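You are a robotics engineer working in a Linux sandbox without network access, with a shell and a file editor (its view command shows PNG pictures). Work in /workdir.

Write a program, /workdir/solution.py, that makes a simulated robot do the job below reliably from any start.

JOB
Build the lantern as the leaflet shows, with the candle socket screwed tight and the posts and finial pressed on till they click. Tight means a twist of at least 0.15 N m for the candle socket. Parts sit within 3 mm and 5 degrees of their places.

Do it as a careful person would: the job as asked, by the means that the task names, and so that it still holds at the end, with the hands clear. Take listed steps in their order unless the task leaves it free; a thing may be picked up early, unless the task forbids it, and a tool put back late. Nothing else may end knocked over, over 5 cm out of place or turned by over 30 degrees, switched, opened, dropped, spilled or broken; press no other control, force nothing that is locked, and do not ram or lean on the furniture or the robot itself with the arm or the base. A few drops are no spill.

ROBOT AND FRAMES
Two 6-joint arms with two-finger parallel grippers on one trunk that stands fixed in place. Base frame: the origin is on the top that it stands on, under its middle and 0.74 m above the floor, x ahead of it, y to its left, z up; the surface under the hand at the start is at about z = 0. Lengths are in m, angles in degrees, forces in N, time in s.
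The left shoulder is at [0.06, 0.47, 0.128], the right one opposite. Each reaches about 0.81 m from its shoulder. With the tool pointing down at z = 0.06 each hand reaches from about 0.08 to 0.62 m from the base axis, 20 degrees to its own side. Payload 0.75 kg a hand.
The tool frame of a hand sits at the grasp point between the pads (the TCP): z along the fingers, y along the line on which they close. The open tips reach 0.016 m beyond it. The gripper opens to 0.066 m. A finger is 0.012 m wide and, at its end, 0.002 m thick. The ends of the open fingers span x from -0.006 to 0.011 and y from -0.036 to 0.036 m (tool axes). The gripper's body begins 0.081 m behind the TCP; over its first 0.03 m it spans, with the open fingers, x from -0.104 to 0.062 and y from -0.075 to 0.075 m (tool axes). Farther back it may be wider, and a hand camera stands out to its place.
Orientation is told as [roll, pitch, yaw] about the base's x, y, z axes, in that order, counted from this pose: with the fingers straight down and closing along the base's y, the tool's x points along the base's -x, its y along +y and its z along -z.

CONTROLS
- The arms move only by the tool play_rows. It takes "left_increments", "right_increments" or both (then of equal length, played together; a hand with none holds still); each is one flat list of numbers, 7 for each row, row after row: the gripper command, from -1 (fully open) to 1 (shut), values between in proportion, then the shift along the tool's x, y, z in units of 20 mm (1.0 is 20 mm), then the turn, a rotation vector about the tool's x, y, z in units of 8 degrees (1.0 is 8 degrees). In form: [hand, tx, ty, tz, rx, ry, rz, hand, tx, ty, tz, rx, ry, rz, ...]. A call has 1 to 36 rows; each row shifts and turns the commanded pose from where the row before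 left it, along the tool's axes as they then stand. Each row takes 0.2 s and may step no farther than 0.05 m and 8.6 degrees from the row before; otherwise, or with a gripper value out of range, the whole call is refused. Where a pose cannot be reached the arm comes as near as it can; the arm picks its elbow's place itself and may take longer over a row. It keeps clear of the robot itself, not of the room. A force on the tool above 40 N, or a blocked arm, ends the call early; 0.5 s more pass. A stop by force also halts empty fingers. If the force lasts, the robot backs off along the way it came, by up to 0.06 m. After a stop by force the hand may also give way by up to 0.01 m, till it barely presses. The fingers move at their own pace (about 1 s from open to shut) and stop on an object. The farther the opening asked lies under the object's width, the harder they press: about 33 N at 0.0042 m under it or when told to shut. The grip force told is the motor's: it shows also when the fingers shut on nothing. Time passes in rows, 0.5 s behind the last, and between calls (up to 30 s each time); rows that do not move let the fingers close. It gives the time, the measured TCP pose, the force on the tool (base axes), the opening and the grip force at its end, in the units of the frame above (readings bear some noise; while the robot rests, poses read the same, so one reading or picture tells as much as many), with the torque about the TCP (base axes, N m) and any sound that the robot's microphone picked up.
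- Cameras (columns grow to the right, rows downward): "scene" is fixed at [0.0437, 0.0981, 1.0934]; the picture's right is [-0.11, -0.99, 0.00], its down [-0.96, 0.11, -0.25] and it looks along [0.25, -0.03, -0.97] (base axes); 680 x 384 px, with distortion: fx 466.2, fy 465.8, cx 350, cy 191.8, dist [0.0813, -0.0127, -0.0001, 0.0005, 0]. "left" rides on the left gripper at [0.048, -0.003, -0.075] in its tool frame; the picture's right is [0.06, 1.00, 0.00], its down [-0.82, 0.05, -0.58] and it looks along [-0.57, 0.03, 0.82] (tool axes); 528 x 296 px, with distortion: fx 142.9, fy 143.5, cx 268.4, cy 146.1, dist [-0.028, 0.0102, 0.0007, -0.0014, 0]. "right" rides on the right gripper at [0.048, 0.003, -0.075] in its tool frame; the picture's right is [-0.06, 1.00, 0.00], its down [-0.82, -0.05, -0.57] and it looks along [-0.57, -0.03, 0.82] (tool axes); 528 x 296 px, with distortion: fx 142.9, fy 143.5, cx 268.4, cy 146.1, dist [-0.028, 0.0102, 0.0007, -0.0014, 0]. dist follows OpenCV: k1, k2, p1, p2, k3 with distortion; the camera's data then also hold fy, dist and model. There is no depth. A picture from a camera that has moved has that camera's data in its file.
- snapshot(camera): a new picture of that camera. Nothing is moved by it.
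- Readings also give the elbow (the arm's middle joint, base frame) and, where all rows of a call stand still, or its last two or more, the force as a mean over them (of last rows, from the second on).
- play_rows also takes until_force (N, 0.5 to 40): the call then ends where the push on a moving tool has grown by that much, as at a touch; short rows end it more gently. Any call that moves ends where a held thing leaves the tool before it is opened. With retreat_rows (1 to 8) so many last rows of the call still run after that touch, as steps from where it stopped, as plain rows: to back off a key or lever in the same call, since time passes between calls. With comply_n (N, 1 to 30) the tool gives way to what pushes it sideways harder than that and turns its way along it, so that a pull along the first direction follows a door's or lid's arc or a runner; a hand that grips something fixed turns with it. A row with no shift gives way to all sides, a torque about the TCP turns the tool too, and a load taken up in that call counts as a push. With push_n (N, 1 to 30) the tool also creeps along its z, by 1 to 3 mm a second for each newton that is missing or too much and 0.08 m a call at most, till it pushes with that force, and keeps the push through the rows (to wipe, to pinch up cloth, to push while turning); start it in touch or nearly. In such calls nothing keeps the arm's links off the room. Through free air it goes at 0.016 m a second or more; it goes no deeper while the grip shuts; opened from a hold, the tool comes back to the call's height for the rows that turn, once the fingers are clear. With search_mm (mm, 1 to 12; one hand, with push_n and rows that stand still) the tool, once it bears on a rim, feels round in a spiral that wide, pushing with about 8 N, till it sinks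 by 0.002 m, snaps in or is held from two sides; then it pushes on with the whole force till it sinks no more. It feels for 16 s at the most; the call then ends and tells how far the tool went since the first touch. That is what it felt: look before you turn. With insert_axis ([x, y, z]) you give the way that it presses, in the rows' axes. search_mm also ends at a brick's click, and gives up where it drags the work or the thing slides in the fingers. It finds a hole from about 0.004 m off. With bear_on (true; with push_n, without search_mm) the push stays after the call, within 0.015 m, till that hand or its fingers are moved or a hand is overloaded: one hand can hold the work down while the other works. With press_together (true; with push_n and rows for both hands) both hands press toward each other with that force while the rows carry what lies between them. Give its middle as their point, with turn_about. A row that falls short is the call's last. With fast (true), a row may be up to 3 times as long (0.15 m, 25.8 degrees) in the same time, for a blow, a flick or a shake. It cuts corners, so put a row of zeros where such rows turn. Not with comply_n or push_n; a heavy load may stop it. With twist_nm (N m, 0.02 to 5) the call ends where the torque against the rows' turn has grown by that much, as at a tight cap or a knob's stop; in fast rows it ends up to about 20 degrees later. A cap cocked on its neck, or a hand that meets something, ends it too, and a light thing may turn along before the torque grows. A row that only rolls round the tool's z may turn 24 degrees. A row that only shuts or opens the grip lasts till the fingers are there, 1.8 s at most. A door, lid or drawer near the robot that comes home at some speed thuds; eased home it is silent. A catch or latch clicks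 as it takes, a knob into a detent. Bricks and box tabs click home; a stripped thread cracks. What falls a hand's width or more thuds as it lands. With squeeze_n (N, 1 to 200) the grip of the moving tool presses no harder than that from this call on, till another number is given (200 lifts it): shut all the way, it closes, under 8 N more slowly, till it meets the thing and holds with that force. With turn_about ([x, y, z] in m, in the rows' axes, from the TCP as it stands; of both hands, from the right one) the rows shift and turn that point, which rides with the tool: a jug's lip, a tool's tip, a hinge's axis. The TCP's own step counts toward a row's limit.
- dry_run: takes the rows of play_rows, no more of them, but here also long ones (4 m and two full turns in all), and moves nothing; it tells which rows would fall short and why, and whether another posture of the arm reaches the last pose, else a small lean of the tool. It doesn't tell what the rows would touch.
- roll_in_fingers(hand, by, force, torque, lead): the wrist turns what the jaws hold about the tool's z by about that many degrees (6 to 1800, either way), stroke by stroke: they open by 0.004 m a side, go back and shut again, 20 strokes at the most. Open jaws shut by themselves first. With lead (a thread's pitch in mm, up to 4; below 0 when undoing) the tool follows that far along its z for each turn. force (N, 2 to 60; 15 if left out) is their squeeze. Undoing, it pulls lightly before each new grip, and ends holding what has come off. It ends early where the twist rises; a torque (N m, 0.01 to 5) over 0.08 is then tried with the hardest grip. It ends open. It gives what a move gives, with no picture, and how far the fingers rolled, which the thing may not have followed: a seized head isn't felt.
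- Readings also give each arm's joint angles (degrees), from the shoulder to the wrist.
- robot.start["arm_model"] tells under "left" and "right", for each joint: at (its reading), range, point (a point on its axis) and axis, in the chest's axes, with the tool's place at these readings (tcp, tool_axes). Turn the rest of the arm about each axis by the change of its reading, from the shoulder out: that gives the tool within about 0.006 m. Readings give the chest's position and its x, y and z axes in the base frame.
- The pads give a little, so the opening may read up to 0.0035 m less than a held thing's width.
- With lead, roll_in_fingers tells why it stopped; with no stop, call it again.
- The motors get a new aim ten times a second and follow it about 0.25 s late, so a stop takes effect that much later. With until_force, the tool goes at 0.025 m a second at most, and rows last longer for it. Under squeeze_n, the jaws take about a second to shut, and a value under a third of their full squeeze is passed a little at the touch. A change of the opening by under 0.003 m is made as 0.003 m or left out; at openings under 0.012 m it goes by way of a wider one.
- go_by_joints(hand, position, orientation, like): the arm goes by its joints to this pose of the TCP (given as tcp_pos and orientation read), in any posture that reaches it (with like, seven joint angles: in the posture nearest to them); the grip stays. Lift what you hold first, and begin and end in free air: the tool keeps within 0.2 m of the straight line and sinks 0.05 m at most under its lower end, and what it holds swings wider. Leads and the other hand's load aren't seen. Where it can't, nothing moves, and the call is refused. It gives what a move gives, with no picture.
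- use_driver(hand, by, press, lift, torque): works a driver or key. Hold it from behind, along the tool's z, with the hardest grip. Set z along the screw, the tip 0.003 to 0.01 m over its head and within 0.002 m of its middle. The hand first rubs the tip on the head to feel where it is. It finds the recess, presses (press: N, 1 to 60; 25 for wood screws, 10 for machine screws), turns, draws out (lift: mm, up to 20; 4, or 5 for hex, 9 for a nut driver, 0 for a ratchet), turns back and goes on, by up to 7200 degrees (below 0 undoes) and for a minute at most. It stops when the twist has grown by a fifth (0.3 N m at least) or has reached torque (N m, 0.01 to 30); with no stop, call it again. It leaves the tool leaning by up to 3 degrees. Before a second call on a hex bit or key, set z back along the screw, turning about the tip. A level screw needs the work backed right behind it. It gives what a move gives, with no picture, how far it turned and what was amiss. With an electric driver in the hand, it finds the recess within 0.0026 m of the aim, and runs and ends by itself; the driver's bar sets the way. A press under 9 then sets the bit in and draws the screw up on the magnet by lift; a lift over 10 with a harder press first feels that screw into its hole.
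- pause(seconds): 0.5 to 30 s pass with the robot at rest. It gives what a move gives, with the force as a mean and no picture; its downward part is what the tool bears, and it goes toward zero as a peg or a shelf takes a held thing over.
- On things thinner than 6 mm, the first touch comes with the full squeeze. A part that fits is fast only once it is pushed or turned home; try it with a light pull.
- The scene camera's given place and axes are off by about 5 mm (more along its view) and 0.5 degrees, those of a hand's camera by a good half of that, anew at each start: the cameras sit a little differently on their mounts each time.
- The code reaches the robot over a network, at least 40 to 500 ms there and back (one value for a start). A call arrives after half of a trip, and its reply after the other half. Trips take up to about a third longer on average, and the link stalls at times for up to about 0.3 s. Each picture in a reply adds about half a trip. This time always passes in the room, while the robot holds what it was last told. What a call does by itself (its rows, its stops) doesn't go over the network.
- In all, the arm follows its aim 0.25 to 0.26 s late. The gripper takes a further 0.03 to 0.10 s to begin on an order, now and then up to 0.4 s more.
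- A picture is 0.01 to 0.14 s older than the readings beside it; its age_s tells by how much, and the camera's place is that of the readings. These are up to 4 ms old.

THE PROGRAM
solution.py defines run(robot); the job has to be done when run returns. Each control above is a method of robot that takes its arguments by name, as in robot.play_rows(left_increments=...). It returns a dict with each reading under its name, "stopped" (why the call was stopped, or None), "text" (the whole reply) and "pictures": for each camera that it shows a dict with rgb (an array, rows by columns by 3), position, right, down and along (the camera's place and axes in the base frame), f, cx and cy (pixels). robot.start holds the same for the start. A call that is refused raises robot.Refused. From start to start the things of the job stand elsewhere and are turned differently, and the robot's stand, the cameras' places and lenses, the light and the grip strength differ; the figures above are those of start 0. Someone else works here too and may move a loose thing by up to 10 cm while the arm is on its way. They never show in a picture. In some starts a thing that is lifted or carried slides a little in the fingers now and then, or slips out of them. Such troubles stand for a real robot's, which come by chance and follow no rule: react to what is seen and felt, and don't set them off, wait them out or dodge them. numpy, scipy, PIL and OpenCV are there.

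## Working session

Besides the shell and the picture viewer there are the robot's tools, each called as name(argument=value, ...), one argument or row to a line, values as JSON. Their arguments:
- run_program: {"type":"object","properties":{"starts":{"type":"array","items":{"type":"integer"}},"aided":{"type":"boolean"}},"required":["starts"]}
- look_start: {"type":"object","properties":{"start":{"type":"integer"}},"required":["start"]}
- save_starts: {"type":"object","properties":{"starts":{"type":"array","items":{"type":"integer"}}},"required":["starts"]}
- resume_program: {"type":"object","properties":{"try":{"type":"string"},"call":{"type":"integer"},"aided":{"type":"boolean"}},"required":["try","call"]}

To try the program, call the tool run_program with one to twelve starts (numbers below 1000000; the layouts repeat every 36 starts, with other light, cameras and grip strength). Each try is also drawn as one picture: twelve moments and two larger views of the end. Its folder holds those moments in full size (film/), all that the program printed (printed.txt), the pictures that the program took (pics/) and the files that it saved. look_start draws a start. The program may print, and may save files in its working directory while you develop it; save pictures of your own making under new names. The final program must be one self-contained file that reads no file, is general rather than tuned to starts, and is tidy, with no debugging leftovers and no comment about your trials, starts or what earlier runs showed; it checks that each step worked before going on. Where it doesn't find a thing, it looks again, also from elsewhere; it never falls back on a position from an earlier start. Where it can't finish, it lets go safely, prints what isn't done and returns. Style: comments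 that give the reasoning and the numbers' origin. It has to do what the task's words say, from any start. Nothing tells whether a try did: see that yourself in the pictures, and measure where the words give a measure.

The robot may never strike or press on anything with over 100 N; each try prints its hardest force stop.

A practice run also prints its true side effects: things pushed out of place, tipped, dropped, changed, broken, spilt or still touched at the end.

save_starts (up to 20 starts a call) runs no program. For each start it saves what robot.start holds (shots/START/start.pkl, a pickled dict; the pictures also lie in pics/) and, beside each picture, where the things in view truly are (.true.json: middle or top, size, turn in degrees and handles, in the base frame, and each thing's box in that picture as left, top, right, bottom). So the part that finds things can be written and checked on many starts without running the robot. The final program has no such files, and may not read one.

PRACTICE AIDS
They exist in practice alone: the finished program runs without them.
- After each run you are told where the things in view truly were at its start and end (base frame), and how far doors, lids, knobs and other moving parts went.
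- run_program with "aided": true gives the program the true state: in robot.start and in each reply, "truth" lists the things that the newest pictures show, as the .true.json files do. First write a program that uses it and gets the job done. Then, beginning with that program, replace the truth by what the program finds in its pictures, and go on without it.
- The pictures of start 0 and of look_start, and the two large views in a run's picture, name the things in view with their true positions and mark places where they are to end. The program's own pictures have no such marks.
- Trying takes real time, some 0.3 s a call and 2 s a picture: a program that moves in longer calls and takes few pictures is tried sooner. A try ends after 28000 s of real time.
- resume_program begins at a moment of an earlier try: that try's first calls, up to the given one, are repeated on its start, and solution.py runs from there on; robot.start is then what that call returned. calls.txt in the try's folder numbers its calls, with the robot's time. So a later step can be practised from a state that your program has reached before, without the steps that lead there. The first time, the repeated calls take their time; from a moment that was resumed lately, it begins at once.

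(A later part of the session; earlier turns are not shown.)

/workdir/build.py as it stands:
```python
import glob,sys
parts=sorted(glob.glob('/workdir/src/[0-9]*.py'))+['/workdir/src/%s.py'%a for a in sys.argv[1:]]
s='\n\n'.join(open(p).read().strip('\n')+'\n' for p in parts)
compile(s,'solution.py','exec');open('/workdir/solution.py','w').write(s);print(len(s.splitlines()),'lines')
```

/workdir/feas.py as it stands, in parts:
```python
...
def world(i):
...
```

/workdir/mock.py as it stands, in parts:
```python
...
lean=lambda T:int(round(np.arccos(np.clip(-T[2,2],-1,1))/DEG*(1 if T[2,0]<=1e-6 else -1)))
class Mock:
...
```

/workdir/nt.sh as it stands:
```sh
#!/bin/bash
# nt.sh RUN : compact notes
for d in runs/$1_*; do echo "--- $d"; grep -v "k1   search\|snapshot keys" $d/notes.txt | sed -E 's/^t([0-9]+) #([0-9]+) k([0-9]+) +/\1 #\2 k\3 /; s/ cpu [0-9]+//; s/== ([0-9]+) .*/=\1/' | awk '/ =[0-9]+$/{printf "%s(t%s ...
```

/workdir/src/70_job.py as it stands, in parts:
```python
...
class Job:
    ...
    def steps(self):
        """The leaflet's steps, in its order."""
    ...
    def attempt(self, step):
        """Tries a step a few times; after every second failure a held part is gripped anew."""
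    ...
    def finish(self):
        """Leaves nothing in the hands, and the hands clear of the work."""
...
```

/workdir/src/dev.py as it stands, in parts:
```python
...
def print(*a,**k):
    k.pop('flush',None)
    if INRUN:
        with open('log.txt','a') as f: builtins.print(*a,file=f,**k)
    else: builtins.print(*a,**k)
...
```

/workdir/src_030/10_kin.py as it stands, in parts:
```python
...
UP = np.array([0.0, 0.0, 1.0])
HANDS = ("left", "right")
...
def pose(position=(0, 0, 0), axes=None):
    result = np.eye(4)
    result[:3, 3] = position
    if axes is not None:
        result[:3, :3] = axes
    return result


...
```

```bash
cd /workdir; export OMP_NUM_THREADS=1 OPENBLAS_NUM_THREADS=1; python3 build.py dev; cat mock.py; sed -n 248,272p src/70_job.py; cat src/dev.py | sed -n 125,203p
```

```text
2739 lines
# kinematic dry run of the whole job on true layouts: python3 mock.py 0 1 2
from dev_env import *
import feas,traceback
lean=lambda T:int(round(np.arccos(np.clip(-T[2,2],-1,1))/DEG*(1 if T[2,0]<=1e-6 else -1)))
class Mock:
    class Refused(Exception): pass
    def __init__(s,i):
        s.start=start(i);s.cmd={h:read_pose(s.start,h) for h in HANDS};s.q={h:solve(h,s.cmd[h]) for h in HANDS};s.w={h:OPEN for h in HANDS};s.t=0;s.turn=0;s.calls=0;s.gap=1
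    def play_rows(s,**k):
        h='left' if 'left_increments' in k else 'right';rows=np.reshape(k[h+'_increments'],(-1,7));assert 1<=len(rows)<=36;stopped=None
        for r in rows:
            assert np.linalg.norm(r[1:4])*.02<=.05 and np.linalg.norm(r[4:])*8<=(24 if not r[1:6].any() else 8.6)
            s.cmd[h]=s.cmd[h]@pose(r[1:4]*.02,spin(r[4:]*8*DEG));q=solve(h,s.cmd[h]);d=q-s.q[h];s.q[h]+=np.sign(d)*np.maximum(abs(d)-lag(q),0)
            s.t+=.3 if 'twist_nm' in k else max(.2,np.linalg.norm(r[1:4])*.02/.025) if 'until_force' in k else .2
            if 'twist_nm' in k:
                s.turn+=r[6]*8
                if s.turn>1080: stopped='grew';s.cmd[h]=forward(h,s.q[h]);break
        s.t+=1.1;s.calls+=1
        s.w[h]=OPEN*(1-rows[-1,0])/2 or s.how.width-1.5*MM
        out=dict(stopped=stopped,heard='snap',time=s.t)
        for g in HANDS:
            T=forward(g,s.q[g]);out[g+'_tcp_pos']=T[:3,3];out[g+'_orientation']=Rotation.from_matrix(T[:3,:3]@FINGERS_DOWN).as_euler('xyz',degrees=True);out[g+'_width']=s.w[g]
        return out
def look(self,hands,*bodies,**k):
    self.arms.robot.t+=.5;self.confirmed.update(dict.fromkeys(bodies,1));return {b:1. for b in bodies if b is not None and not b.fast}
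Eyes.look=look;Eyes.check_table=lambda s:None;Eyes.see_fingers=lambda s,p:None
def overlook(self,*a):
    W=self.arms.robot.W
    for k,b in W.bodies.items():
        if k in self.world.bodies: self.world.put(self.world.bodies[k],W.pose(b),doubt(1,0,1,0))
Eyes.overlook=overlook
_ap=Job.approach
def ap(self,part,how,hand,grip): self.arms.robot.how=how;return _ap(self,part,how,hand,grip)
Job.approach=ap
_tk=Job.take
def tk(self,part,how,plan): OUT.append('%s:%s%d(%.0f)'%(part.name[:3],plan.hand[0],lean(self.world.pose(part)@plan.grip),plan.cost));return _tk(self,part,how,plan)
Job.take=tk
_sd=Job.set_down
def sd(self,part,how,carrier,place): OUT[-1]+='%d%s'%(lean(self.world.pose(carrier)@place@inverse(part.local)),'' if carrier else 'R');return _sd(self,part,how,carrier,place)
Job.set_down=sd
_sw=Job.sweep
def sw(self): r=_sw(self);OUT.append('sw%s%.0f'%(r[0][0],r[2]/DEG));return r
Job.sweep=sw
_lo=lookout
def lookout(*a,**k):
    r=_lo(*a,**k)
    if len(a)>3 and r[0]>5.5: OUT[-1]+='!L%.0f'%min(r[0],99)
    return r
_do=Job.draw_out
def do(self,part):
    a=self.world.pose(part);_do(self,part);d=miss(a,self.world.pose(part))[0]
    if d>1e-3:
        w=self.world;OUT[-1]+='D%.0f/%.0f'%((a-w.pose(part))[0,3]/MM,gaps_to(w.scene((),[part,self.shelves]),self.eyes.marks(part)-12*MM*UP,.05).min()/MM)
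Job.draw_out=do
if __name__=='__main__':
  for i in map(int,sys.argv[1:]):
    R=Mock(i);R.W=feas.world(i);OUT=[];t=time.time()
    try:
        job=Job(R)
        for name,step in job.steps():
            if not job.attempt(step): OUT.append('GAVE UP '+name);break
        job.finish()
    except Exception: traceback.print_exc()
    print(i,' '.join(OUT),'| %.0fs %d calls cpu %.0f'%(R.t,R.calls,time.time()-t),flush=True)
    def let_go(self, part, carrier, place):
        world, arms, hand, how = self.world, self.arms, part.parent, self.held[0]
        world.put(part, place, doubt(1, 1, 1) if carrier else doubt(3, 0.05, 3, 0.3), carrier)
        arms.grip(hand, how.opening)
        self.held = None
        arms.rise(hand, STANDOFF)

    def put_back(self, part):
        """Returns a held part to where it came from, or at least lets go of it on something."""
        world, hand, how, (carrier, place) = self.world, part.parent, self.held[0], self.ends[0]
        try:
            self.set_down(part, how._replace(stroke=0.7 * how.lift), carrier, place)
        except Trouble:
            if not self.holds(hand, how):
                raise
            self.arms.sink(hand, raised(world.pose(hand), -world.pose(part)[2, 3] - 0.02), 5 * MM)
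            carrier, place = None, world.pose(part)
        self.let_go(part, carrier, place)

    # ------------------------------------------------------------------------------ carrying

    def relay(self, part, how, goals, direct):
        """Sets a part down on the table, turned or stood up, if that makes its way easier than the
        direct one. Tells whether it did."""
        stations = [(station, period) for spot in free_spots(self.world, part) for rest, period in part.rests
            try: a.play(h,aims)
            finally: a.opening[h]=how.width+16*MM
            a.slide(h,raised(w.pose(h),.02));a.grip(h,0)
            raise Trouble('a move was cut short: the held thing left the tool (injected)')
        if where in('mid','tilt'):
            way=(w.pose(self.base)-P)[:3,3]*(1,1,0);way=unit(way)*min(.3*np.linalg.norm(way),.07)
            try: a.travel(h,pose(way+.02*UP)@w.pose(h)@pose(axes=turn(1,(30 if where=='tilt' else 0)*DEG)))
            except Trouble as e: note('inj',e)
        elif where!='rise':
            spot=carry(w.pose(self.base),(.05,.012,.036+.03)) if where=='base' else min(free_spots(w,part),key=lambda s:np.linalg.norm(s-P[:3,3]))+.055*UP
            if where=='base': spot=min((carry(w.pose(self.base)@pose(axes=turn(2,q)),(.05,.012,.036+.03)) for q in SQUARE),key=lambda s:np.linalg.norm(s-SHOULDER[h]))
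            c=self.eyes.marks(part).mean(0);a.travel(h,pose(spot-(c[0],c[1],low))@w.pose(h))
        a.grip(h,min(how.width+8*MM,OPEN));a.grip(h,0)
        raise Trouble('a move was cut short: the held thing left the tool (injected)')
  @wrap(Job,'set_down')
  def _(f,self,part,how,carrier,place):
    (print if carrier else note)('SET',part.name,'on',carrier and carrier.name,'lean',lean(self.world.pose(carrier)@place@inverse(part.local)));return f(self,part,how,carrier,place)
  @wrap(Job,'astray')
  def _(f,self,part,carrier,place):
    r=f(self,part,carrier,place)
    if r!=DEV.get('ast') and (DEV.get('ast') is None or abs(r-DEV['ast'])>1e-5): print('   astray %.1f'%(r/MM),twist_txt(self.world.pose(part),self.world.pose(carrier)@place)) if r<.05 else 0
    DEV['ast']=r;return r
  @wrap(Job,'slid')
  def _(f,self,part,how,goal):
    d=twist_txt(inverse(part.local),self.held[1]);r=f(self,part,how,goal)
    if r: note('   SLID',part.name,d)
    return r
  @wrap(Job,'lower')
  def _(f,self,part,*a):
    r=f(self,part,*a)
    if not r: note('   NOT IN',part.name)
    return r
  @wrap(Job,'centre_roof')
  def _(f,self,hand):
    a=self.world.pose(hand);n=DEV['n'];f(self,hand);w=self.world
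    note('   CENTRE',(w.pose(self.roof)-w.pose(self.base))[:2,3]/MM,err_txt(self,self.roof),'moved',(w.pose(hand)-a)[:3,3]/MM,DEV['n']-n-2)
  @wrap(Job,'click')
  def _(f,self,part,hand):
    if 5000<=int(os.getcwd().split('start')[-1].split('_')[0])<5100 and part.parent in HANDS: self.pressed=part;return
    f(self,part,hand)
  @wrap(Job,'press_from_above')
  def _(f,self,part): n=DEV['n'];f(self,part);note('   ABOVE',part.name,self.arms.clicked,DEV['n']-n)
  @wrap(Job,'sweep')
  def _(f,self): r=f(self);print('SWEEP',r[0],r[2]/DEG);return r
  @wrap(Job,'recover')
  def _(f,self,trouble,regrip):
    note('TROUBLE',trouble,'regrip' if regrip else '')
    if not isinstance(trouble,Trouble): note('BUG',''.join(traceback.format_exception(trouble)))
    return f(self,trouble,regrip)
  def run(robot):
    robot=Spy(robot);first=0;me=os.getcwd().split('start')[-1].split('_')[0]
    R=json.load(open('/workdir/resume.json')) if os.path.exists('/workdir/resume.json') and robot.start['time']>0 else None
    if R: robot.start=pickle.load(open('/workdir/runs/%s/start.pkl'%R[0],'rb'))
    job=DEV['job']=Job(robot)
    if R: restore(job,pickle.load(open('/workdir/runs/%s/cp_%d.pkl'%tuple(R),'rb')));first=R[1]+1
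    pickle.dump(dict(robot.start),open('start.pkl','wb'))
    try:
      for i,(name,step) in list(enumerate(job.steps()))[first:]:
        DEV['step']=i
        if 3000<=int(me)<3100 and i in(1,2,3,8,9,10,11,12): continue
        DEV['cap']=600 if 3000<=int(me)<3100 else 1700
        if not job.attempt(step): note('GAVE UP',name);builtins.print('GAVE UP',name);break
        pickle.dump(state_of(job),open('cp_%d.pkl'%i,'wb'));note('== %d'%i,name,'cpu %.0f'%time.process_time())
        if i==0:
            DEV['truth']=list(DEV['all'].values());w=job.world;out=[]
            for b in job.eyes.things:
                t=truth_of(w,b)
                if t is None: out.append(b.name+':?');continue
                e=np.linalg.norm((centre(w,b)-t['centre'])[:2])/MM;a=0
                if b.name in('socket','finial'): a=abs((heading(w.pose(b)[:3,2])/DEG-t['yaw'])%360-180)
                if b.name=='rack': a=abs((heading(w.pose(b)[:3,0])/DEG-t['yaw']+180)%360-180)
                if b.name=='candle': a=np.arccos(w.pose(b)[2,2])/DEG
                if e>7 or a>15 or 0<job.eyes.confirmed.get(b,0)<.3: out.append('%s:%.0fmm %.0fd m%.2f'%(b.name,e,a,job.eyes.confirmed.get(b,0)))
            note('SURVEY',*out)
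        if os.path.exists('/workdir/STOP') or 4000<=int(me)<5000: break
      job.finish()
    except Cap: note('CAP');DEV['cap']=1e9
    except Exception: note('CRASH',traceback.format_exc());builtins.print('CRASH')
    job.eyes.snapshot('scene')
```

```bash
cd /workdir; export OMP_NUM_THREADS=1 OPENBLAS_NUM_THREADS=1; cat > t37.py <<'EOF'
# mock with no click in the grip: exercises press_from_above
import mock,sys
from mock import *
_pr=Mock.play_rows
def pr(s,**k):
    o=_pr(s,**k);o['heard']='snap' if getattr(s,'above',0) else None;return o
Mock.play_rows=pr
_pa=Job.press_from_above
_cl=Job.click
def cl(self,part,hand):
    self.arms.robot.above=part.parent not in HANDS
    if self.arms.robot.above: mock.OUT.append('AB:%s%d'%(hand[0],lean(self.world.pose(hand))))
    _cl(self,part,hand);self.arms.robot.above=0
Job.click=cl
for i in map(int,sys.argv[1:]):
    R=Mock(i);R.W=feas.world(i);mock.OUT=OUT=[];t=time.time()
    try:
        job=Job(R)
        for name,step in job.steps():
            if not job.attempt(step): OUT.append('GAVE UP '+name);break
        job.finish()
    except Exception: traceback.print_exc()
    print(i,' '.join(o for o in OUT if o[:2] in('AB','GA')),'| %.0fs %d calls cpu %.0f'%(R.t,R.calls,time.time()-t),flush=True)
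EOF
(timeout 500 python3 t37.py 0 3 5 > /tmp/a.txt 2>&1 &); timeout 500 python3 t37.py 7 10 14 > /tmp/b.txt 2>&1; sleep 5; cat /tmp/a.txt /tmp/b.txt
```

```text
  the right arm has no free way
0 AB:l40 AB:l20 AB:l20 AB:l0 AB:l40 | 962s 287 calls cpu 24
3 AB:l0 AB:l0 AB:l0 AB:l0 AB:l10 | 942s 277 calls cpu 21
5 AB:l40 AB:l20 AB:l20 AB:l0 AB:l40 | 958s 287 calls cpu 28
7 AB:l0 AB:l0 AB:l0 AB:l0 AB:l0 | 998s 290 calls cpu 32
10 AB:l0 AB:l0 AB:l0 AB:l0 AB:l0 | 990s 295 calls cpu 25
14 AB:l20 AB:l10 AB:l10 AB:l0 AB:l30 | 975s 282 calls cpu 25
```

```bash
cd /workdir; rm -f STOP resume.json; python3 build.py dev
```

```text
2739 lines
```

run_program(
  starts=[5004,5009,5018,372,373,374,375,376,377,378,379,380],
  aided=true,
)

```text
start 5004: the program ran to its end; ended at 256 s after 95 calls; force stops 5, the hardest at 56 N; side effects: none; picture: runs/033_start5004/film.png
truly, at the start (base frame, m): lantern base middle [0.365, 0.074, 0.026], turned 174.0 degrees; drip dish middle [0.166, 0.119, 0.006], turned -153.0 degrees; lantern candle middle [0.475, 0.24, 0.031], turned 107.0 degrees; blue pane middle [0.268, -0.143, 0.072], turned -72.0 degrees; yellow pane middle [0.354, -0.115, 0.072], turned -72.0 degrees; red pane middle [0.311, -0.129, 0.072], turned -72.0 degrees; green pane middle [0.222, -0.157, 0.072], turned -72.0 degrees; top frame middle [0.434, -0.31, 0.007], turned 18.0 degrees; tin roof middle [0.237, -0.328, 0.04], turned -23.0 degrees; candle socket middle [0.505, 0.381, 0.015], turned 117.0 degrees; grooved post middle [0.292, 0.379, 0.088], turned -75.0 degrees; grooved post middle [0.306, 0.325, 0.088], turned -75.0 degrees; grooved post middle [0.32, 0.271, 0.088], turned -75.0 degrees; grooved post middle [0.335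, 0.217, 0.088], turned -75.0 degrees; roof finial middle [0.285, 0.453, 0.013], turned -59.0 degrees; pane holder middle [0.288, -0.136, 0.017], turned -72.0 degrees
truly, at the end (base frame, m): lantern base middle [0.365, 0.074, 0.026], turned 174.0 degrees; drip dish middle [0.366, 0.073, 0.042], turned -120.0 degrees; lantern candle middle [0.475, 0.24, 0.031], turned 107.0 degrees; blue pane middle [0.268, -0.143, 0.072], turned -72.0 degrees; yellow pane middle [0.354, -0.115, 0.072], turned -72.0 degrees; red pane middle [0.311, -0.129, 0.072], turned -72.0 degrees; green pane middle [0.222, -0.157, 0.072], turned -72.0 degrees; top frame middle [0.434, -0.31, 0.007], turned 18.0 degrees; tin roof middle [0.237, -0.328, 0.04], turned -23.0 degrees; candle socket middle [0.528, 0.365, 0.014], turned -180.0 degrees; grooved post middle [0.292, 0.379, 0.088], turned -75.0 degrees; grooved post middle [0.306, 0.325, 0.088], turned -75.0 degrees; grooved post middle [0.32, 0.271, 0.088], turned -75.0 degrees; grooved post middle [0.335, 0.217, 0.088], turned -75.0 degrees; roof finial middle [0.285, 0.453, 0.013], turned -59.0 degrees; tack tin middle [0.64, -0.45, 0.146], turned -90.0 degrees
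GAVE UP the socket, screwed tight

start 5009: the program ran to its end; ended at 1147 s after 528 calls; force stops 0; side effects: none; picture: runs/033_start5009/film.png
truly, at the start (base frame, m): lantern base middle [0.346, 0.062, 0.026], turned -100.0 degrees; drip dish middle [0.09, 0.207, 0.006], turned 69.0 degrees; lantern candle middle [0.487, 0.268, 0.031], turned 64.0 degrees; blue pane middle [0.288, -0.112, 0.072], turned -92.0 degrees; yellow pane middle [0.378, -0.116, 0.072], turned -92.0 degrees; red pane middle [0.333, -0.114, 0.072], turned -92.0 degrees; green pane middle [0.24, -0.11, 0.072], turned -92.0 degrees; top frame middle [0.446, -0.398, 0.007], turned 147.0 degrees; tin roof middle [0.141, -0.274, 0.04], turned 77.0 degrees; candle socket middle [0.451, 0.21, 0.015], turned 71.0 degrees; grooved post middle [0.38, 0.418, 0.088], turned -105.0 degrees; grooved post middle [0.365, 0.364, 0.088], turned -105.0 degrees; grooved post middle [0.351, 0.31, 0.088], turned -105.0 degrees; grooved post middle [0.336, 0.256, 0.088], turned -105.0 degrees; roof finial middle [0.183, 0.394, 0.013], turned 2.0 degrees; pane holder middle [0.309, -0.113, 0.017], turned -92.0 degrees
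truly, at the end (base frame, m): lantern base middle [0.343, 0.064, 0.026], turned -101.0 degrees; red pane middle [0.333, 0.009, 0.1], turned -11.0 degrees; green pane middle [0.29, 0.073, 0.1], turned -101.0 degrees; top frame middle [0.344, 0.063, 0.173], turned -101.0 degrees; tin roof middle [0.344, 0.062, 0.209], turned -11.0 degrees; grooved post middle [0.279, 0.02, 0.1], turned 169.0 degrees; grooved post middle [0.387, -0.001, 0.1], turned -100.0 degrees; grooved post middle [0.299, 0.128, 0.1], turned -100.0 degrees; roof finial middle [0.344, 0.062, 0.254], turned 145.0 degrees; tack tin middle [0.64, -0.45, 0.146], turned -90.0 degrees; post holder middle [0.357, 0.337, 0.012], turned -105.0 degrees

start 5018: the program ran to its end; ended at 1077 s after 489 calls; force stops 0; side effects: none; picture: runs/033_start5018/film.png
truly, at the start (base frame, m): lantern base middle [0.224, 0.061, 0.026], turned 81.0 degrees; drip dish middle [0.18, 0.28, 0.006], turned -154.0 degrees; lantern candle middle [0.323, 0.506, 0.031], turned -72.0 degrees; blue pane middle [0.312, -0.113, 0.072], turned -100.0 degrees; yellow pane middle [0.4, -0.129, 0.072], turned -100.0 degrees; red pane middle [0.356, -0.121, 0.072], turned -100.0 degrees; green pane middle [0.265, -0.104, 0.072], turned -100.0 degrees; top frame middle [0.465, -0.332, 0.007], turned -180.0 degrees; tin roof middle [0.188, -0.296, 0.04], turned 87.0 degrees; candle socket middle [0.373, 0.433, 0.015], turned -139.0 degrees; grooved post middle [0.273, 0.382, 0.088], turned -93.0 degrees; grooved post middle [0.27, 0.326, 0.088], turned -93.0 degrees; grooved post middle [0.267, 0.27, 0.088], turned -93.0 degrees; grooved post middle [0.265, 0.214, 0.088], turned -93.0 degrees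; roof finial middle [0.353, 0.209, 0.013], turned -89.0 degrees; pane holder middle [0.332, -0.117, 0.017], turned -100.0 degrees
truly, at the end (base frame, m): lantern base middle [0.223, 0.062, 0.026], turned 81.0 degrees; red pane middle [0.216, 0.007, 0.1], turned -9.0 degrees; green pane middle [0.169, 0.071, 0.1], turned -99.0 degrees; top frame middle [0.224, 0.063, 0.173], turned -99.0 degrees; tin roof middle [0.225, 0.062, 0.209], turned -9.0 degrees; grooved post middle [0.269, 0.0, 0.1], turned 172.0 degrees; grooved post middle [0.16, 0.017, 0.1], turned 171.0 degrees; grooved post middle [0.177, 0.125, 0.1], turned 171.0 degrees; roof finial middle [0.225, 0.062, 0.254], turned 133.0 degrees; post holder middle [0.267, 0.3, 0.012], turned -93.0 degrees; tack tin middle [0.64, -0.45, 0.146], turned -90.0 degrees; glue tin middle [0.64, 0.53, 0.159], turned -90.0 degrees; beeswax tin middle [0.64, 0.66, 0.139], turned -90.0 degrees

start 372: the program ran to its end; ended at 1110 s after 494 calls; force stops 0; side effects: none; picture: runs/033_start372/film.png
truly, at the start (base frame, m): lantern base middle [0.295, 0.062, 0.026], turned 5.0 degrees; drip dish middle [0.142, -0.017, 0.006], turned 100.0 degrees; lantern candle middle [0.379, 0.339, 0.031], turned -30.0 degrees; blue pane middle [0.254, -0.134, 0.072], turned -90.0 degrees; yellow pane middle [0.344, -0.134, 0.072], turned -90.0 degrees; red pane middle [0.299, -0.134, 0.072], turned -90.0 degrees; green pane middle [0.206, -0.134, 0.072], turned -90.0 degrees; top frame middle [0.456, -0.177, 0.007], turned 179.0 degrees; tin roof middle [0.194, -0.271, 0.04], turned -95.0 degrees; candle socket middle [0.427, -0.036, 0.015], turned 158.0 degrees; grooved post middle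 [0.257, 0.409, 0.088], turned -91.0 degrees; grooved post middle [0.256, 0.353, 0.088], turned -91.0 degrees; grooved post middle [0.255, 0.297, 0.088], turned -91.0 degrees; grooved post middle [0.254, 0.241, 0.088], turned -91.0 degrees; roof finial middle [0.43, 0.097, 0.013], turned -26.0 degrees; pane holder middle [0.275, -0.134, 0.017], turned -90.0 degrees
truly, at the end (base frame, m): lantern base middle [0.292, 0.062, 0.026], turned 5.0 degrees; yellow pane middle [0.297, 0.007, 0.1], turned -175.0 degrees; red pane middle [0.237, 0.058, 0.1], turned -85.0 degrees; top frame middle [0.292, 0.062, 0.173], turned -85.0 degrees; tin roof middle [0.293, 0.062, 0.209], turned 5.0 degrees; grooved post middle [0.351, 0.012, 0.1], turned -175.0 degrees; grooved post middle [0.242, 0.002, 0.1], turned -175.0 degrees; grooved post middle [0.232, 0.112, 0.1], turned -85.0 degrees; roof finial middle [0.293, 0.062, 0.254], turned -174.0 degrees; post holder middle [0.254, 0.326, 0.012], turned -91.0 degrees; tack tin middle [0.64, -0.45, 0.146], turned -90.0 degrees; glue tin middle [0.64, 0.53, 0.159], turned -90.0 degrees; beeswax tin middle [0.64, 0.66, 0.139], turned -90.0 degrees; pane holder middle [0.273, -0.134, 0.017], turned -90.0 degrees

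start 373: the program ran to its end; ended at 1075 s after 492 calls; force stops 0; side effects: none; picture: runs/033_start373/film.png
truly, at the start (base frame, m): lantern base middle [0.309, 0.018, 0.026], turned 15.0 degrees; drip dish middle [0.059, 0.132, 0.006], turned -10.0 degrees; lantern candle middle [0.162, 0.022, 0.031], turned -99.0 degrees; blue pane middle [0.273, -0.157, 0.072], turned -93.0 degrees; yellow pane middle [0.363, -0.161, 0.072], turned -93.0 degrees; red pane middle [0.318, -0.159, 0.072], turned -93.0 degrees; green pane middle [0.225, -0.155, 0.072], turned -93.0 degrees; top frame middle [0.382, -0.398, 0.007], turned -16.0 degrees; tin roof middle [0.087, -0.268, 0.04], turned -126.0 degrees; candle socket middle [0.373, 0.286, 0.015], turned 37.0 degrees; grooved post middle [0.296, 0.341, 0.088], turned -104.0 degrees; grooved post middle [0.282, 0.286, 0.088], turned -104.0 degrees; grooved post middle [0.269, 0.232, 0.088], turned -104.0 degrees; grooved post middle [0.256, 0.178, 0.088], turned -104.0 degrees; roof finial middle [0.371, 0.383, 0.013], turned 59.0 degrees; pane holder middle [0.294, -0.158, 0.017], turned -93.0 degrees
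truly, at the end (base frame, m): lantern base middle [0.307, 0.021, 0.026], turned 14.0 degrees; blue pane middle [0.321, -0.031, 0.1], turned -166.0 degrees; yellow pane middle [0.254, 0.009, 0.1], turned -76.0 degrees; top frame middle [0.307, 0.022, 0.173], turned 104.0 degrees; tin roof middle [0.306, 0.022, 0.209], turned -76.0 degrees; grooved post middle [0.373, -0.018, 0.1], turned -165.0 degrees; grooved post middle [0.267, -0.045, 0.1], turned -166.0 degrees; grooved post middle [0.24, 0.061, 0.1], turned -166.0 degrees; roof finial middle [0.306, 0.022, 0.254], turned 96.0 degrees; tack tin middle [0.59, -0.5, 0.146], turned -90.0 degrees

start 374: the program ran to its end; ended at 1079 s after 462 calls; force stops 0; side effects: none; picture: runs/033_start374/film.png
truly, at the start (base frame, m): lantern base middle [0.224, 0.061, 0.026], turned 81.0 degrees; drip dish middle [0.18, 0.28, 0.006], turned -154.0 degrees; lantern candle middle [0.323, 0.506, 0.031], turned -72.0 degrees; blue pane middle [0.312, -0.113, 0.072], turned -100.0 degrees; yellow pane middle [0.4, -0.129, 0.072], turned -100.0 degrees; red pane middle [0.356, -0.121, 0.072], turned -100.0 degrees; green pane middle [0.265, -0.104, 0.072], turned -100.0 degrees; top frame middle [0.465, -0.332, 0.007], turned -180.0 degrees; tin roof middle [0.188, -0.295, 0.04], turned 87.0 degrees; candle socket middle [0.373, 0.433, 0.015], turned -139.0 degrees; grooved post middle [0.273, 0.382, 0.088], turned -93.0 degrees; grooved post middle [0.27, 0.326, 0.088], turned -93.0 degrees; grooved post middle [0.267, 0.27, 0.088], turned -93.0 degrees; grooved post middle [0.265, 0.214, 0.088], turned -93.0 degrees; roof finial middle [0.353, 0.209, 0.013], turned -89.0 degrees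; tack tin middle [0.64, -0.45, 0.146], turned -90.0 degrees
truly, at the end (base frame, m): lantern base middle [0.223, 0.061, 0.026], turned 81.0 degrees; red pane middle [0.215, 0.007, 0.1], turned -9.0 degrees; green pane middle [0.169, 0.07, 0.1], turned -99.0 degrees; top frame middle [0.224, 0.061, 0.173], turned -99.0 degrees; tin roof middle [0.224, 0.061, 0.209], turned -9.0 degrees; grooved post middle [0.269, -0.001, 0.1], turned 171.0 degrees; grooved post middle [0.16, 0.016, 0.1], turned 171.0 degrees; grooved post middle [0.177, 0.124, 0.1], turned 171.0 degrees; roof finial middle [0.224, 0.061, 0.254], turned 127.0 degrees; tack tin middle [0.64, -0.45, 0.146], turned -90.0 degrees; post holder middle [0.267, 0.299, 0.012], turned -93.0 degrees

start 375: the program ran to its end; ended at 1203 s after 534 calls; force stops 0; side effects: none; picture: runs/033_start375/film.png
truly, at the start (base frame, m): lantern base middle [0.291, 0.06, 0.026], turned -83.0 degrees; drip dish middle [0.219, 0.241, 0.006], turned -52.0 degrees; lantern candle middle [0.451, 0.236, 0.031], turned 165.0 degrees; blue pane middle [0.236, -0.161, 0.072], turned -71.0 degrees; yellow pane middle [0.321, -0.132, 0.072], turned -71.0 degrees; red pane middle [0.278, -0.147, 0.072], turned -71.0 degrees; green pane middle [0.19, -0.177, 0.072], turned -71.0 degrees; top frame middle [0.477, -0.275, 0.007], turned -102.0 degrees; tin roof middle [0.23, -0.341, 0.04], turned -20.0 degrees; candle socket middle [0.428, 0.169, 0.015], turned 34.0 degrees; grooved post middle [0.315, 0.386, 0.088], turned -80.0 degrees; grooved post middle [0.324, 0.331, 0.088], turned -80.0 degrees; grooved post middle [0.333, 0.276, 0.088], turned -80.0 degrees; grooved post middle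 [0.343, 0.22, 0.088], turned -80.0 degrees; roof finial middle [0.104, 0.312, 0.013], turned -16.0 degrees; pane holder middle [0.256, -0.154, 0.017], turned -71.0 degrees
truly, at the end (base frame, m): lantern base middle [0.289, 0.062, 0.026], turned -84.0 degrees; yellow pane middle [0.296, 0.008, 0.1], turned -174.0 degrees; red pane middle [0.234, 0.057, 0.1], turned -84.0 degrees; green pane middle [0.284, 0.117, 0.1], turned 6.0 degrees; top frame middle [0.289, 0.063, 0.173], turned 6.0 degrees; tin roof middle [0.29, 0.062, 0.209], turned 97.0 degrees; grooved post middle [0.241, 0.002, 0.1], turned -174.0 degrees; grooved post middle [0.229, 0.111, 0.1], turned -173.0 degrees; grooved post middle [0.338, 0.123, 0.1], turned -83.0 degrees; grooved post middle [0.35, 0.014, 0.1], turned -83.0 degrees; roof finial middle [0.29, 0.062, 0.254], turned -171.0 degrees; post holder middle [0.327, 0.304, 0.012], turned -81.0 degrees; glue tin middle [0.64, 0.53, 0.159], turned -90.0 degrees; tack tin middle [0.64, -0.45, 0.146], turned -90.0 degrees; pane holder middle [0.253, -0.156, 0.017], turned -70.0 degrees

start 376: the program ran to its end; ended at 988 s after 484 calls; force stops 0; side effects: none; picture: runs/033_start376/film.png
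truly, at the start (base frame, m): lantern base middle [0.198, 0.093, 0.026], turned -175.0 degrees; drip dish middle [0.377, 0.162, 0.006], turned 153.0 degrees; lantern candle middle [0.122, 0.216, 0.031], turned 28.0 degrees; blue pane middle [0.35, -0.095, 0.072], turned -93.0 degrees; yellow pane middle [0.44, -0.1, 0.072], turned -93.0 degrees; red pane middle [0.395, -0.098, 0.072], turned -93.0 degrees; green pane middle [0.302, -0.092, 0.072], turned -93.0 degrees; top frame middle [0.472, -0.252, 0.007], turned 95.0 degrees; tin roof middle [0.121, -0.195, 0.04], turned 129.0 degrees; candle socket middle [0.076, 0.269, 0.015], turned 140.0 degrees; grooved post middle [0.232, 0.397, 0.088], turned -71.0 degrees; grooved post middle [0.25, 0.344, 0.088], turned -71.0 degrees; grooved post middle [0.267, 0.291, 0.088], turned -71.0 degrees; grooved post middle [0.285, 0.238, 0.088], turned -71.0 degrees; roof finial middle [0.402, 0.347, 0.013], turned 42.0 degrees; pane holder middle [0.371, -0.096, 0.017], turned -93.0 degrees
truly, at the end (base frame, m): lantern base middle [0.196, 0.094, 0.026], turned -175.0 degrees; blue pane middle [0.199, 0.04, 0.1], turned 5.0 degrees; yellow pane middle [0.141, 0.09, 0.1], turned -85.0 degrees; top frame middle [0.195, 0.094, 0.173], turned -176.0 degrees; tin roof middle [0.195, 0.094, 0.209], turned 94.0 degrees; grooved post middle [0.137, 0.145, 0.1], turned -86.0 degrees; grooved post middle [0.145, 0.035, 0.1], turned -85.0 degrees; grooved post middle [0.255, 0.044, 0.1], turned -86.0 degrees; roof finial middle [0.195, 0.094, 0.254], turned 107.0 degrees; glue tin middle [0.64, 0.53, 0.159], turned -90.0 degrees; tack tin middle [0.64, -0.45, 0.146], turned -90.0 degrees; beeswax tin middle [0.64, 0.66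, 0.139], turned -90.0 degrees; post holder middle [0.258, 0.318, 0.012], turned -71.0 degrees

start 377: the program ran to its end; ended at 1000 s after 448 calls; force stops 0; side effects: none; picture: runs/033_start377/film.png
truly, at the start (base frame, m): lantern base middle [0.314, 0.074, 0.026], turned 96.0 degrees; drip dish middle [0.461, 0.259, 0.006], turned 34.0 degrees; lantern candle middle [0.118, 0.242, 0.031], turned -67.0 degrees; blue pane middle [0.257, -0.12, 0.072], turned -100.0 degrees; yellow pane middle [0.346, -0.136, 0.072], turned -100.0 degrees; red pane middle [0.302, -0.128, 0.072], turned -100.0 degrees; green pane middle [0.21, -0.112, 0.072], turned -100.0 degrees; top frame middle [0.387, -0.31, 0.007], turned 86.0 degrees; tin roof middle [0.185, -0.278, 0.04], turned 162.0 degrees; candle socket middle [0.125, 0.042, 0.015], turned -176.0 degrees; grooved post middle [0.338, 0.38, 0.088], turned -82.0 degrees; grooved post middle [0.345, 0.324, 0.088], turned -82.0 degrees; grooved post middle [0.353, 0.269, 0.088], turned -82.0 degrees; grooved post middle [0.361, 0.213, 0.088], turned -82.0 degrees; roof finial middle [0.208, 0.306, 0.013], turned 107.0 degrees; pane holder middle [0.278, -0.124, 0.017], turned -100.0 degrees
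truly, at the end (base frame, m): lantern base middle [0.314, 0.074, 0.026], turned 95.0 degrees; yellow pane middle [0.319, 0.019, 0.1], turned -174.0 degrees; red pane middle [0.26, 0.068, 0.1], turned -85.0 degrees; green pane middle [0.31, 0.129, 0.1], turned 5.0 degrees; top frame middle [0.315, 0.075, 0.173], turned -175.0 degrees; tin roof middle [0.315, 0.074, 0.209], turned -85.0 degrees; grooved post middle [0.374, 0.024, 0.1], turned -174.0 degrees; grooved post middle [0.264, 0.015, 0.1], turned -174.0 degrees; grooved post middle [0.364, 0.134, 0.1], turned -175.0 degrees; grooved post middle [0.254, 0.124, 0.1], turned -175.0 degrees; roof finial middle [0.315, 0.074, 0.254], turned 170.0 degrees; tack tin middle [0.64, -0.45, 0.146], turned -90.0 degrees; post holder middle [0.347, 0.298, 0.012], turned -82.0 degrees; pane holder middle [0.277, -0.124, 0.017], turned -100.0 degrees

start 378: the program ran to its end; ended at 952 s after 449 calls; force stops 0; side effects: none; picture: runs/033_start378/film.png
truly, at the start (base frame, m): lantern base middle [0.263, 0.102, 0.026], turned -90.0 degrees; drip dish middle [0.478, 0.167, 0.006], turned 130.0 degrees; lantern candle middle [0.504, 0.313, 0.031], turned 78.0 degrees; blue pane middle [0.338, -0.084, 0.072], turned -102.0 degrees; yellow pane middle [0.426, -0.102, 0.072], turned -102.0 degrees; red pane middle [0.382, -0.093, 0.072], turned -102.0 degrees; green pane middle [0.291, -0.074, 0.072], turned -102.0 degrees; top frame middle [0.424, -0.288, 0.007], turned 96.0 degrees; tin roof middle [0.118, -0.242, 0.04], turned -126.0 degrees; candle socket middle [0.124, 0.115, 0.015], turned 114.0 degrees; grooved post middle [0.377, 0.428, 0.088], turned -114.0 degrees; grooved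 post middle [0.354, 0.377, 0.088], turned -114.0 degrees; grooved post middle [0.331, 0.326, 0.088], turned -114.0 degrees; grooved post middle [0.307, 0.275, 0.088], turned -114.0 degrees; roof finial middle [0.397, 0.189, 0.013], turned -142.0 degrees; pane holder middle [0.359, -0.088, 0.017], turned -102.0 degrees
truly, at the end (base frame, m): lantern base middle [0.262, 0.104, 0.026], turned -91.0 degrees; blue pane middle [0.261, 0.048, 0.1], turned -1.0 degrees; yellow pane middle [0.207, 0.106, 0.1], turned -91.0 degrees; top frame middle [0.263, 0.104, 0.173], turned 89.0 degrees; tin roof middle [0.264, 0.103, 0.209], turned 179.0 degrees; grooved post middle [0.208, 0.16, 0.1], turned 179.0 degrees; grooved post middle [0.206, 0.05, 0.1], turned 179.0 degrees; grooved post middle [0.316, 0.048, 0.1], turned 179.0 degrees; roof finial middle [0.264, 0.103, 0.254], turned 116.0 degrees; glue tin middle [0.64, 0.53, 0.159], turned -90.0 degrees; tack tin middle [0.64, -0.45, 0.146], turned -90.0 degrees; post holder middle [0.341, 0.353, 0.012], turned -114.0 degrees; beeswax tin middle [0.64, 0.66, 0.139], turned -90.0 degrees

start 379: the program ran to its end; ended at 1060 s after 504 calls; force stops 0; side effects: none; picture: runs/033_start379/film.png
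truly, at the start (base frame, m): lantern base middle [0.364, 0.086, 0.026], turned -79.0 degrees; drip dish middle [0.162, 0.101, 0.006], turned 173.0 degrees; lantern candle middle [0.203, 0.248, 0.031], turned -113.0 degrees; blue pane middle [0.26, -0.098, 0.072], turned -104.0 degrees; yellow pane middle [0.347, -0.12, 0.072], turned -104.0 degrees; red pane middle [0.304, -0.109, 0.072], turned -104.0 degrees; green pane middle [0.213, -0.086, 0.072], turned -104.0 degrees; top frame middle [0.376, -0.315, 0.007], turned 22.0 degrees; tin roof middle [0.058, -0.255, 0.04], turned -93.0 degrees; candle socket middle [0.087, 0.207, 0.015], turned 148.0 degrees; grooved post middle [0.34, 0.403, 0.088], turned -85.0 degrees; grooved post middle [0.345, 0.347, 0.088], turned -85.0 degrees; grooved post middle [0.349, 0.291, 0.088], turned -85.0 degrees; grooved post middle [0.354, 0.235, 0.088], turned -85.0 degrees; roof finial middle [0.223, 0.332, 0.013], turned 159.0 degrees; pane holder middle [0.28, -0.103, 0.017], turned -104.0 degrees
truly, at the end (base frame, m): lantern base middle [0.361, 0.087, 0.026], turned -80.0 degrees; yellow pane middle [0.371, 0.034, 0.1], turned -170.0 degrees; red pane middle [0.307, 0.077, 0.1], turned -80.0 degrees; top frame middle [0.361, 0.087, 0.173], turned -170.0 degrees; tin roof middle [0.361, 0.087, 0.209], turned -80.0 degrees; grooved post middle [0.425, 0.043, 0.1], turned -169.0 degrees; grooved post middle [0.317, 0.024, 0.1], turned -170.0 degrees; grooved post middle [0.298, 0.132, 0.1], turned -170.0 degrees; roof finial middle [0.361, 0.087, 0.254], turned 132.0 degrees; post holder middle [0.346, 0.319, 0.012], turned -85.0 degrees; tack tin middle [0.64, -0.45, 0.146], turned -90.0 degrees; glue tin middle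 [0.64, 0.53, 0.159], turned -90.0 degrees; beeswax tin middle [0.64, 0.66, 0.139], turned -90.0 degrees

start 380: the program ran to its end; ended at 1095 s after 477 calls; force stops 0; side effects: none; picture: runs/033_start380/film.png
truly, at the start (base frame, m): lantern base middle [0.144, 0.207, 0.026], turned -130.0 degrees; drip dish middle [0.252, 0.562, 0.006], turned 102.0 degrees; lantern candle middle [0.417, 0.376, 0.031], turned 170.0 degrees; blue pane middle [0.21, -0.019, 0.072], turned -95.0 degrees; yellow pane middle [0.3, -0.026, 0.072], turned -95.0 degrees; red pane middle [0.255, -0.022, 0.072], turned -95.0 degrees; green pane middle [0.163, -0.015, 0.072], turned -95.0 degrees; top frame middle [0.402, -0.193, 0.007], turned 74.0 degrees; tin roof middle [0.138, -0.214, 0.04], turned -74.0 degrees; candle socket middle [0.167, 0.382, 0.015], turned 94.0 degrees; grooved post middle [0.331, 0.462, 0.088], turned -97.0 degrees; grooved post middle [0.325, 0.406, 0.088], turned -97.0 degrees; grooved post middle [0.318, 0.351, 0.088], turned -97.0 degrees; grooved post middle [0.312, 0.295, 0.088], turned -97.0 degrees; roof finial middle [0.304, 0.188, 0.013], turned 151.0 degrees; tack tin middle [0.64, -0.35, 0.146], turned -90.0 degrees
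truly, at the end (base frame, m): lantern base middle [0.142, 0.208, 0.026], turned -130.0 degrees; yellow pane middle [0.107, 0.166, 0.1], turned -40.0 degrees; top frame middle [0.143, 0.208, 0.173], turned 140.0 degrees; tin roof middle [0.143, 0.208, 0.209], turned -40.0 degrees; grooved post middle [0.148, 0.131, 0.1], turned -130.0 degrees; grooved post middle [0.064, 0.202, 0.1], turned 140.0 degrees; roof finial middle [0.143, 0.208, 0.254], turned 82.0 degrees; post holder middle [0.319, 0.379, 0.012], turned -97.0 degrees; tack tin middle [0.64, -0.35, 0.146], turned -90.0 degrees
```

```bash
cd /workdir; cat runs/033_start5004/notes.txt | cut -c1-260; echo; ./nt.sh 033 | cut -c1-700 | head -60
```

```text
t9 #3 k0 snapshot keys ['stopped', 'text', 'taken', 'truth', 'pictures'] None 
t102 #26 k11 == 0 finding the parts cpu 93
t102 #26 k11 SURVEY
t132 #45 k19 == 1 the drip dish cpu 96
t163 #56 k22   #56 t163 l r12  F[-3  1  0] w0.0 row 10 (left hand): held thing left tool 
t163 #56 k22 TROUBLE a move was cut short: stopped in row 10 (left hand): the held thing left the tool; the commanded pose is now the measured one 
t171 #61 k25 TROUBLE the socket seems to lie where no grip takes it to its place regrip
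t182 #65 k28    RETAKE socket on None tilt 90 z 14 E[-2.9 2.9 0.0]
t199 #68 k28   #68 t199 l r11  F[-5  2  0] w45.6 row 8 (left hand): force on tool passed its limit at 56 N (readings are from after stop) 
t199 #68 k28 TROUBLE a move was cut short: stopped in row 8 (left hand): the force on the tool passed its limit at 56 N (the readings are from after the stop); the commanded pose is now the measured one 
t200 #71 k30    RETAKE socket on None tilt 90 z 14 E[-2.9 3.0 0.0]
t212 #74 k30   #74 t212 l r11  F[-5  3  1] w45.4 row 8 (left hand): force on tool passed its limit at 53 N (readings are from after stop) 
t212 #74 k30 TROUBLE a move was cut short: stopped in row 8 (left hand): the force on the tool passed its limit at 53 N (the readings are from after the stop); the commanded pose is now the measured one regrip
t214 #77 k32    RETAKE socket on None tilt 90 z 14 E[-2.9 3.0 0.0]
t225 #80 k32   #80 t225 l r11  F[-3  1  2] w44.9 row 8 (left hand): force on tool passed its limit at 52 N (readings are from after stop) 
t225 #80 k32 TROUBLE a move was cut short: stopped in row 8 (left hand): the force on the tool passed its limit at 52 N (the readings are from after the stop); the commanded pose is now the measured one 
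t226 #83 k34    RETAKE socket on None tilt 90 z 14 E[-2.9 3.0 -0.0]
t238 #86 k34   #86 t238 l r11  F[-5  2  0] w44.6 row 8 (left hand): force on tool passed its limit at 51 N (readings are from after stop) 
t238 #86 k34 TROUBLE a move was cut short: stopped in row 8 (left hand): the force on the tool passed its limit at 51 N (the readings are from after the stop); the commanded pose is now the measured one regrip
t239 #89 k36    RETAKE socket on None tilt 90 z 14 E[-2.9 3.0 -0.0]
t251 #92 k36   #92 t251 l r11  F[-4  3  1] w45.4 row 8 (left hand): force on tool passed its limit at 56 N (readings are from after stop) 
t251 #92 k36 GAVE UP the socket, screwed tight

--- runs/033_start372
=0(t115) 
115 #28 k12 SURVEY
=1(t149) 
179 #57 k23 SET socket on None lean 20
=2(t351) =3(t395) =4(t456) 
510 #199 k64 short 16.1
512 #200 k64 NOT IN post 3
517 #206 k68 SLID post 3 [0.0 -0.4 -1.4]mm [-4.2 -0.5 -0.2]d
=5(t553) =6(t607) =7(t658) =8(t774) 
786 #340 k114 TROUBLE the rack is not where it was 
=9(t906) =10(t968) =11(t1017) 
1067 #471 k168 SLID finial [7.4 -0.0 1.5]mm [-2.2 -0.3 -0.9]d
1091 #488 k176 CENTRE [0.7 0.7] E[-0.7 1.0 -0.3] moved [ 0.5 -0.2  0.9] 0
=12(t1095) 
--- runs/033_start373
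=0(t107) 
107 #26 k11 SURVEY socket:1mm 24d m0.28 candle:2mm 0d m0.24
=1(t139) 
165 #55 k22 SET socket on None lean 0
=2(t324) 
324 #116 k37 TRUE MOVE base [-3.  3.  0.] -1.0
=3(t365) =4(t424) =5(t486) =6(t539) =7(t605) =8(t723) 
774 #344 k111 SLID red pane [2.3 0.2 -5.0]mm [-0.8 8.0 0.1]d
=9(t853) =10(t932) =11(t995) 
1062 #487 k164 CENTRE [ 3.2 -2.9] E[4.3 -3.9 -0.5] moved [-1.9  1.5  0.4] 2
=12(t1065) 
--- runs/033_start374
=0(t110) 
110 #26 k11 SURVEY
=1(t154) =2(t310) =3(t365) =4(t418) =5(t491) =6(t535) =7(t592) =8(t727) 
799 #331 k108 short 6.6
=9(t865) =10(t930) =11(t996) 
1064 #457 k156 CENTRE [ 0.9 -1.7] E[-0.2 -1.6 -0.1] moved [-1. -0.  0.] 2
=12(t1069) 
--- runs/033_start375
126 #28 k10 search socket left k10 0.25472579335524154 m0.42 err 269 1s
=0(t228) 
228 #62 k27 SURVEY holder:61mm 0d m0.00 socket:269mm 102d m0.27
249 #72 k31 search holder scene k31 0.6260783866250595 m0.89 err 3 4s
=1(t268) 
286 #88 k37 TROUBLE the socket is not where it was 
308 #97 k42 search socket scene k42 0.21552812113634173 m0.24 err 3 4s
346 #108 k46 SET socket on None lean -9
=2(t516) =3(t566) =4(t614) =5(t673) =6(t717) =7(t768) =8(t887) =9(t999) =10(t1051) =11(t1115) 
1165 #514 k180 SLID finial [-1.1 -1.1 0.8]mm [0.2 -4.9 7.3]d
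1168 #517 k182 SLID finial [0.9 0.6 1.3]mm [0.8 6.5 -5.3]d
1188 #529 k188 CENTRE [0.1 0.2] E[-0.7 0.2 0.2] moved [0.7 0.1 1.4] 0
=12(t1193) 
--- runs/033_start376
=0(t97) 
97 #24 k10 SURVEY holder:8mm 0d m0.00 finial:8mm 0d m0.57 socket:8mm 18d m0.25 dish:8mm 0d m0.48 candle:7mm 0d m0.22
=1(t140) 
163 #60 k21 SET socket on None lean 0
=2(t317) =3(t358) =4(t403) =5(t459) =6(t517) =7(t570) 
662 #316 k99 SLID blue pane [1.5 0.2 1.3]mm [1.7 6.6 -0.2]d
=8(t686) =9(t796) =10(t858) =11(t914) 
975 #479 k162 CENTRE [-0.4 -0.9] E[0.2 -0.9 0.6] moved [-0.3 -1.1  0.5] 0
=12(t980) 
--- runs/033_start377
```

View /workdir/runs/033_start5004/film.png

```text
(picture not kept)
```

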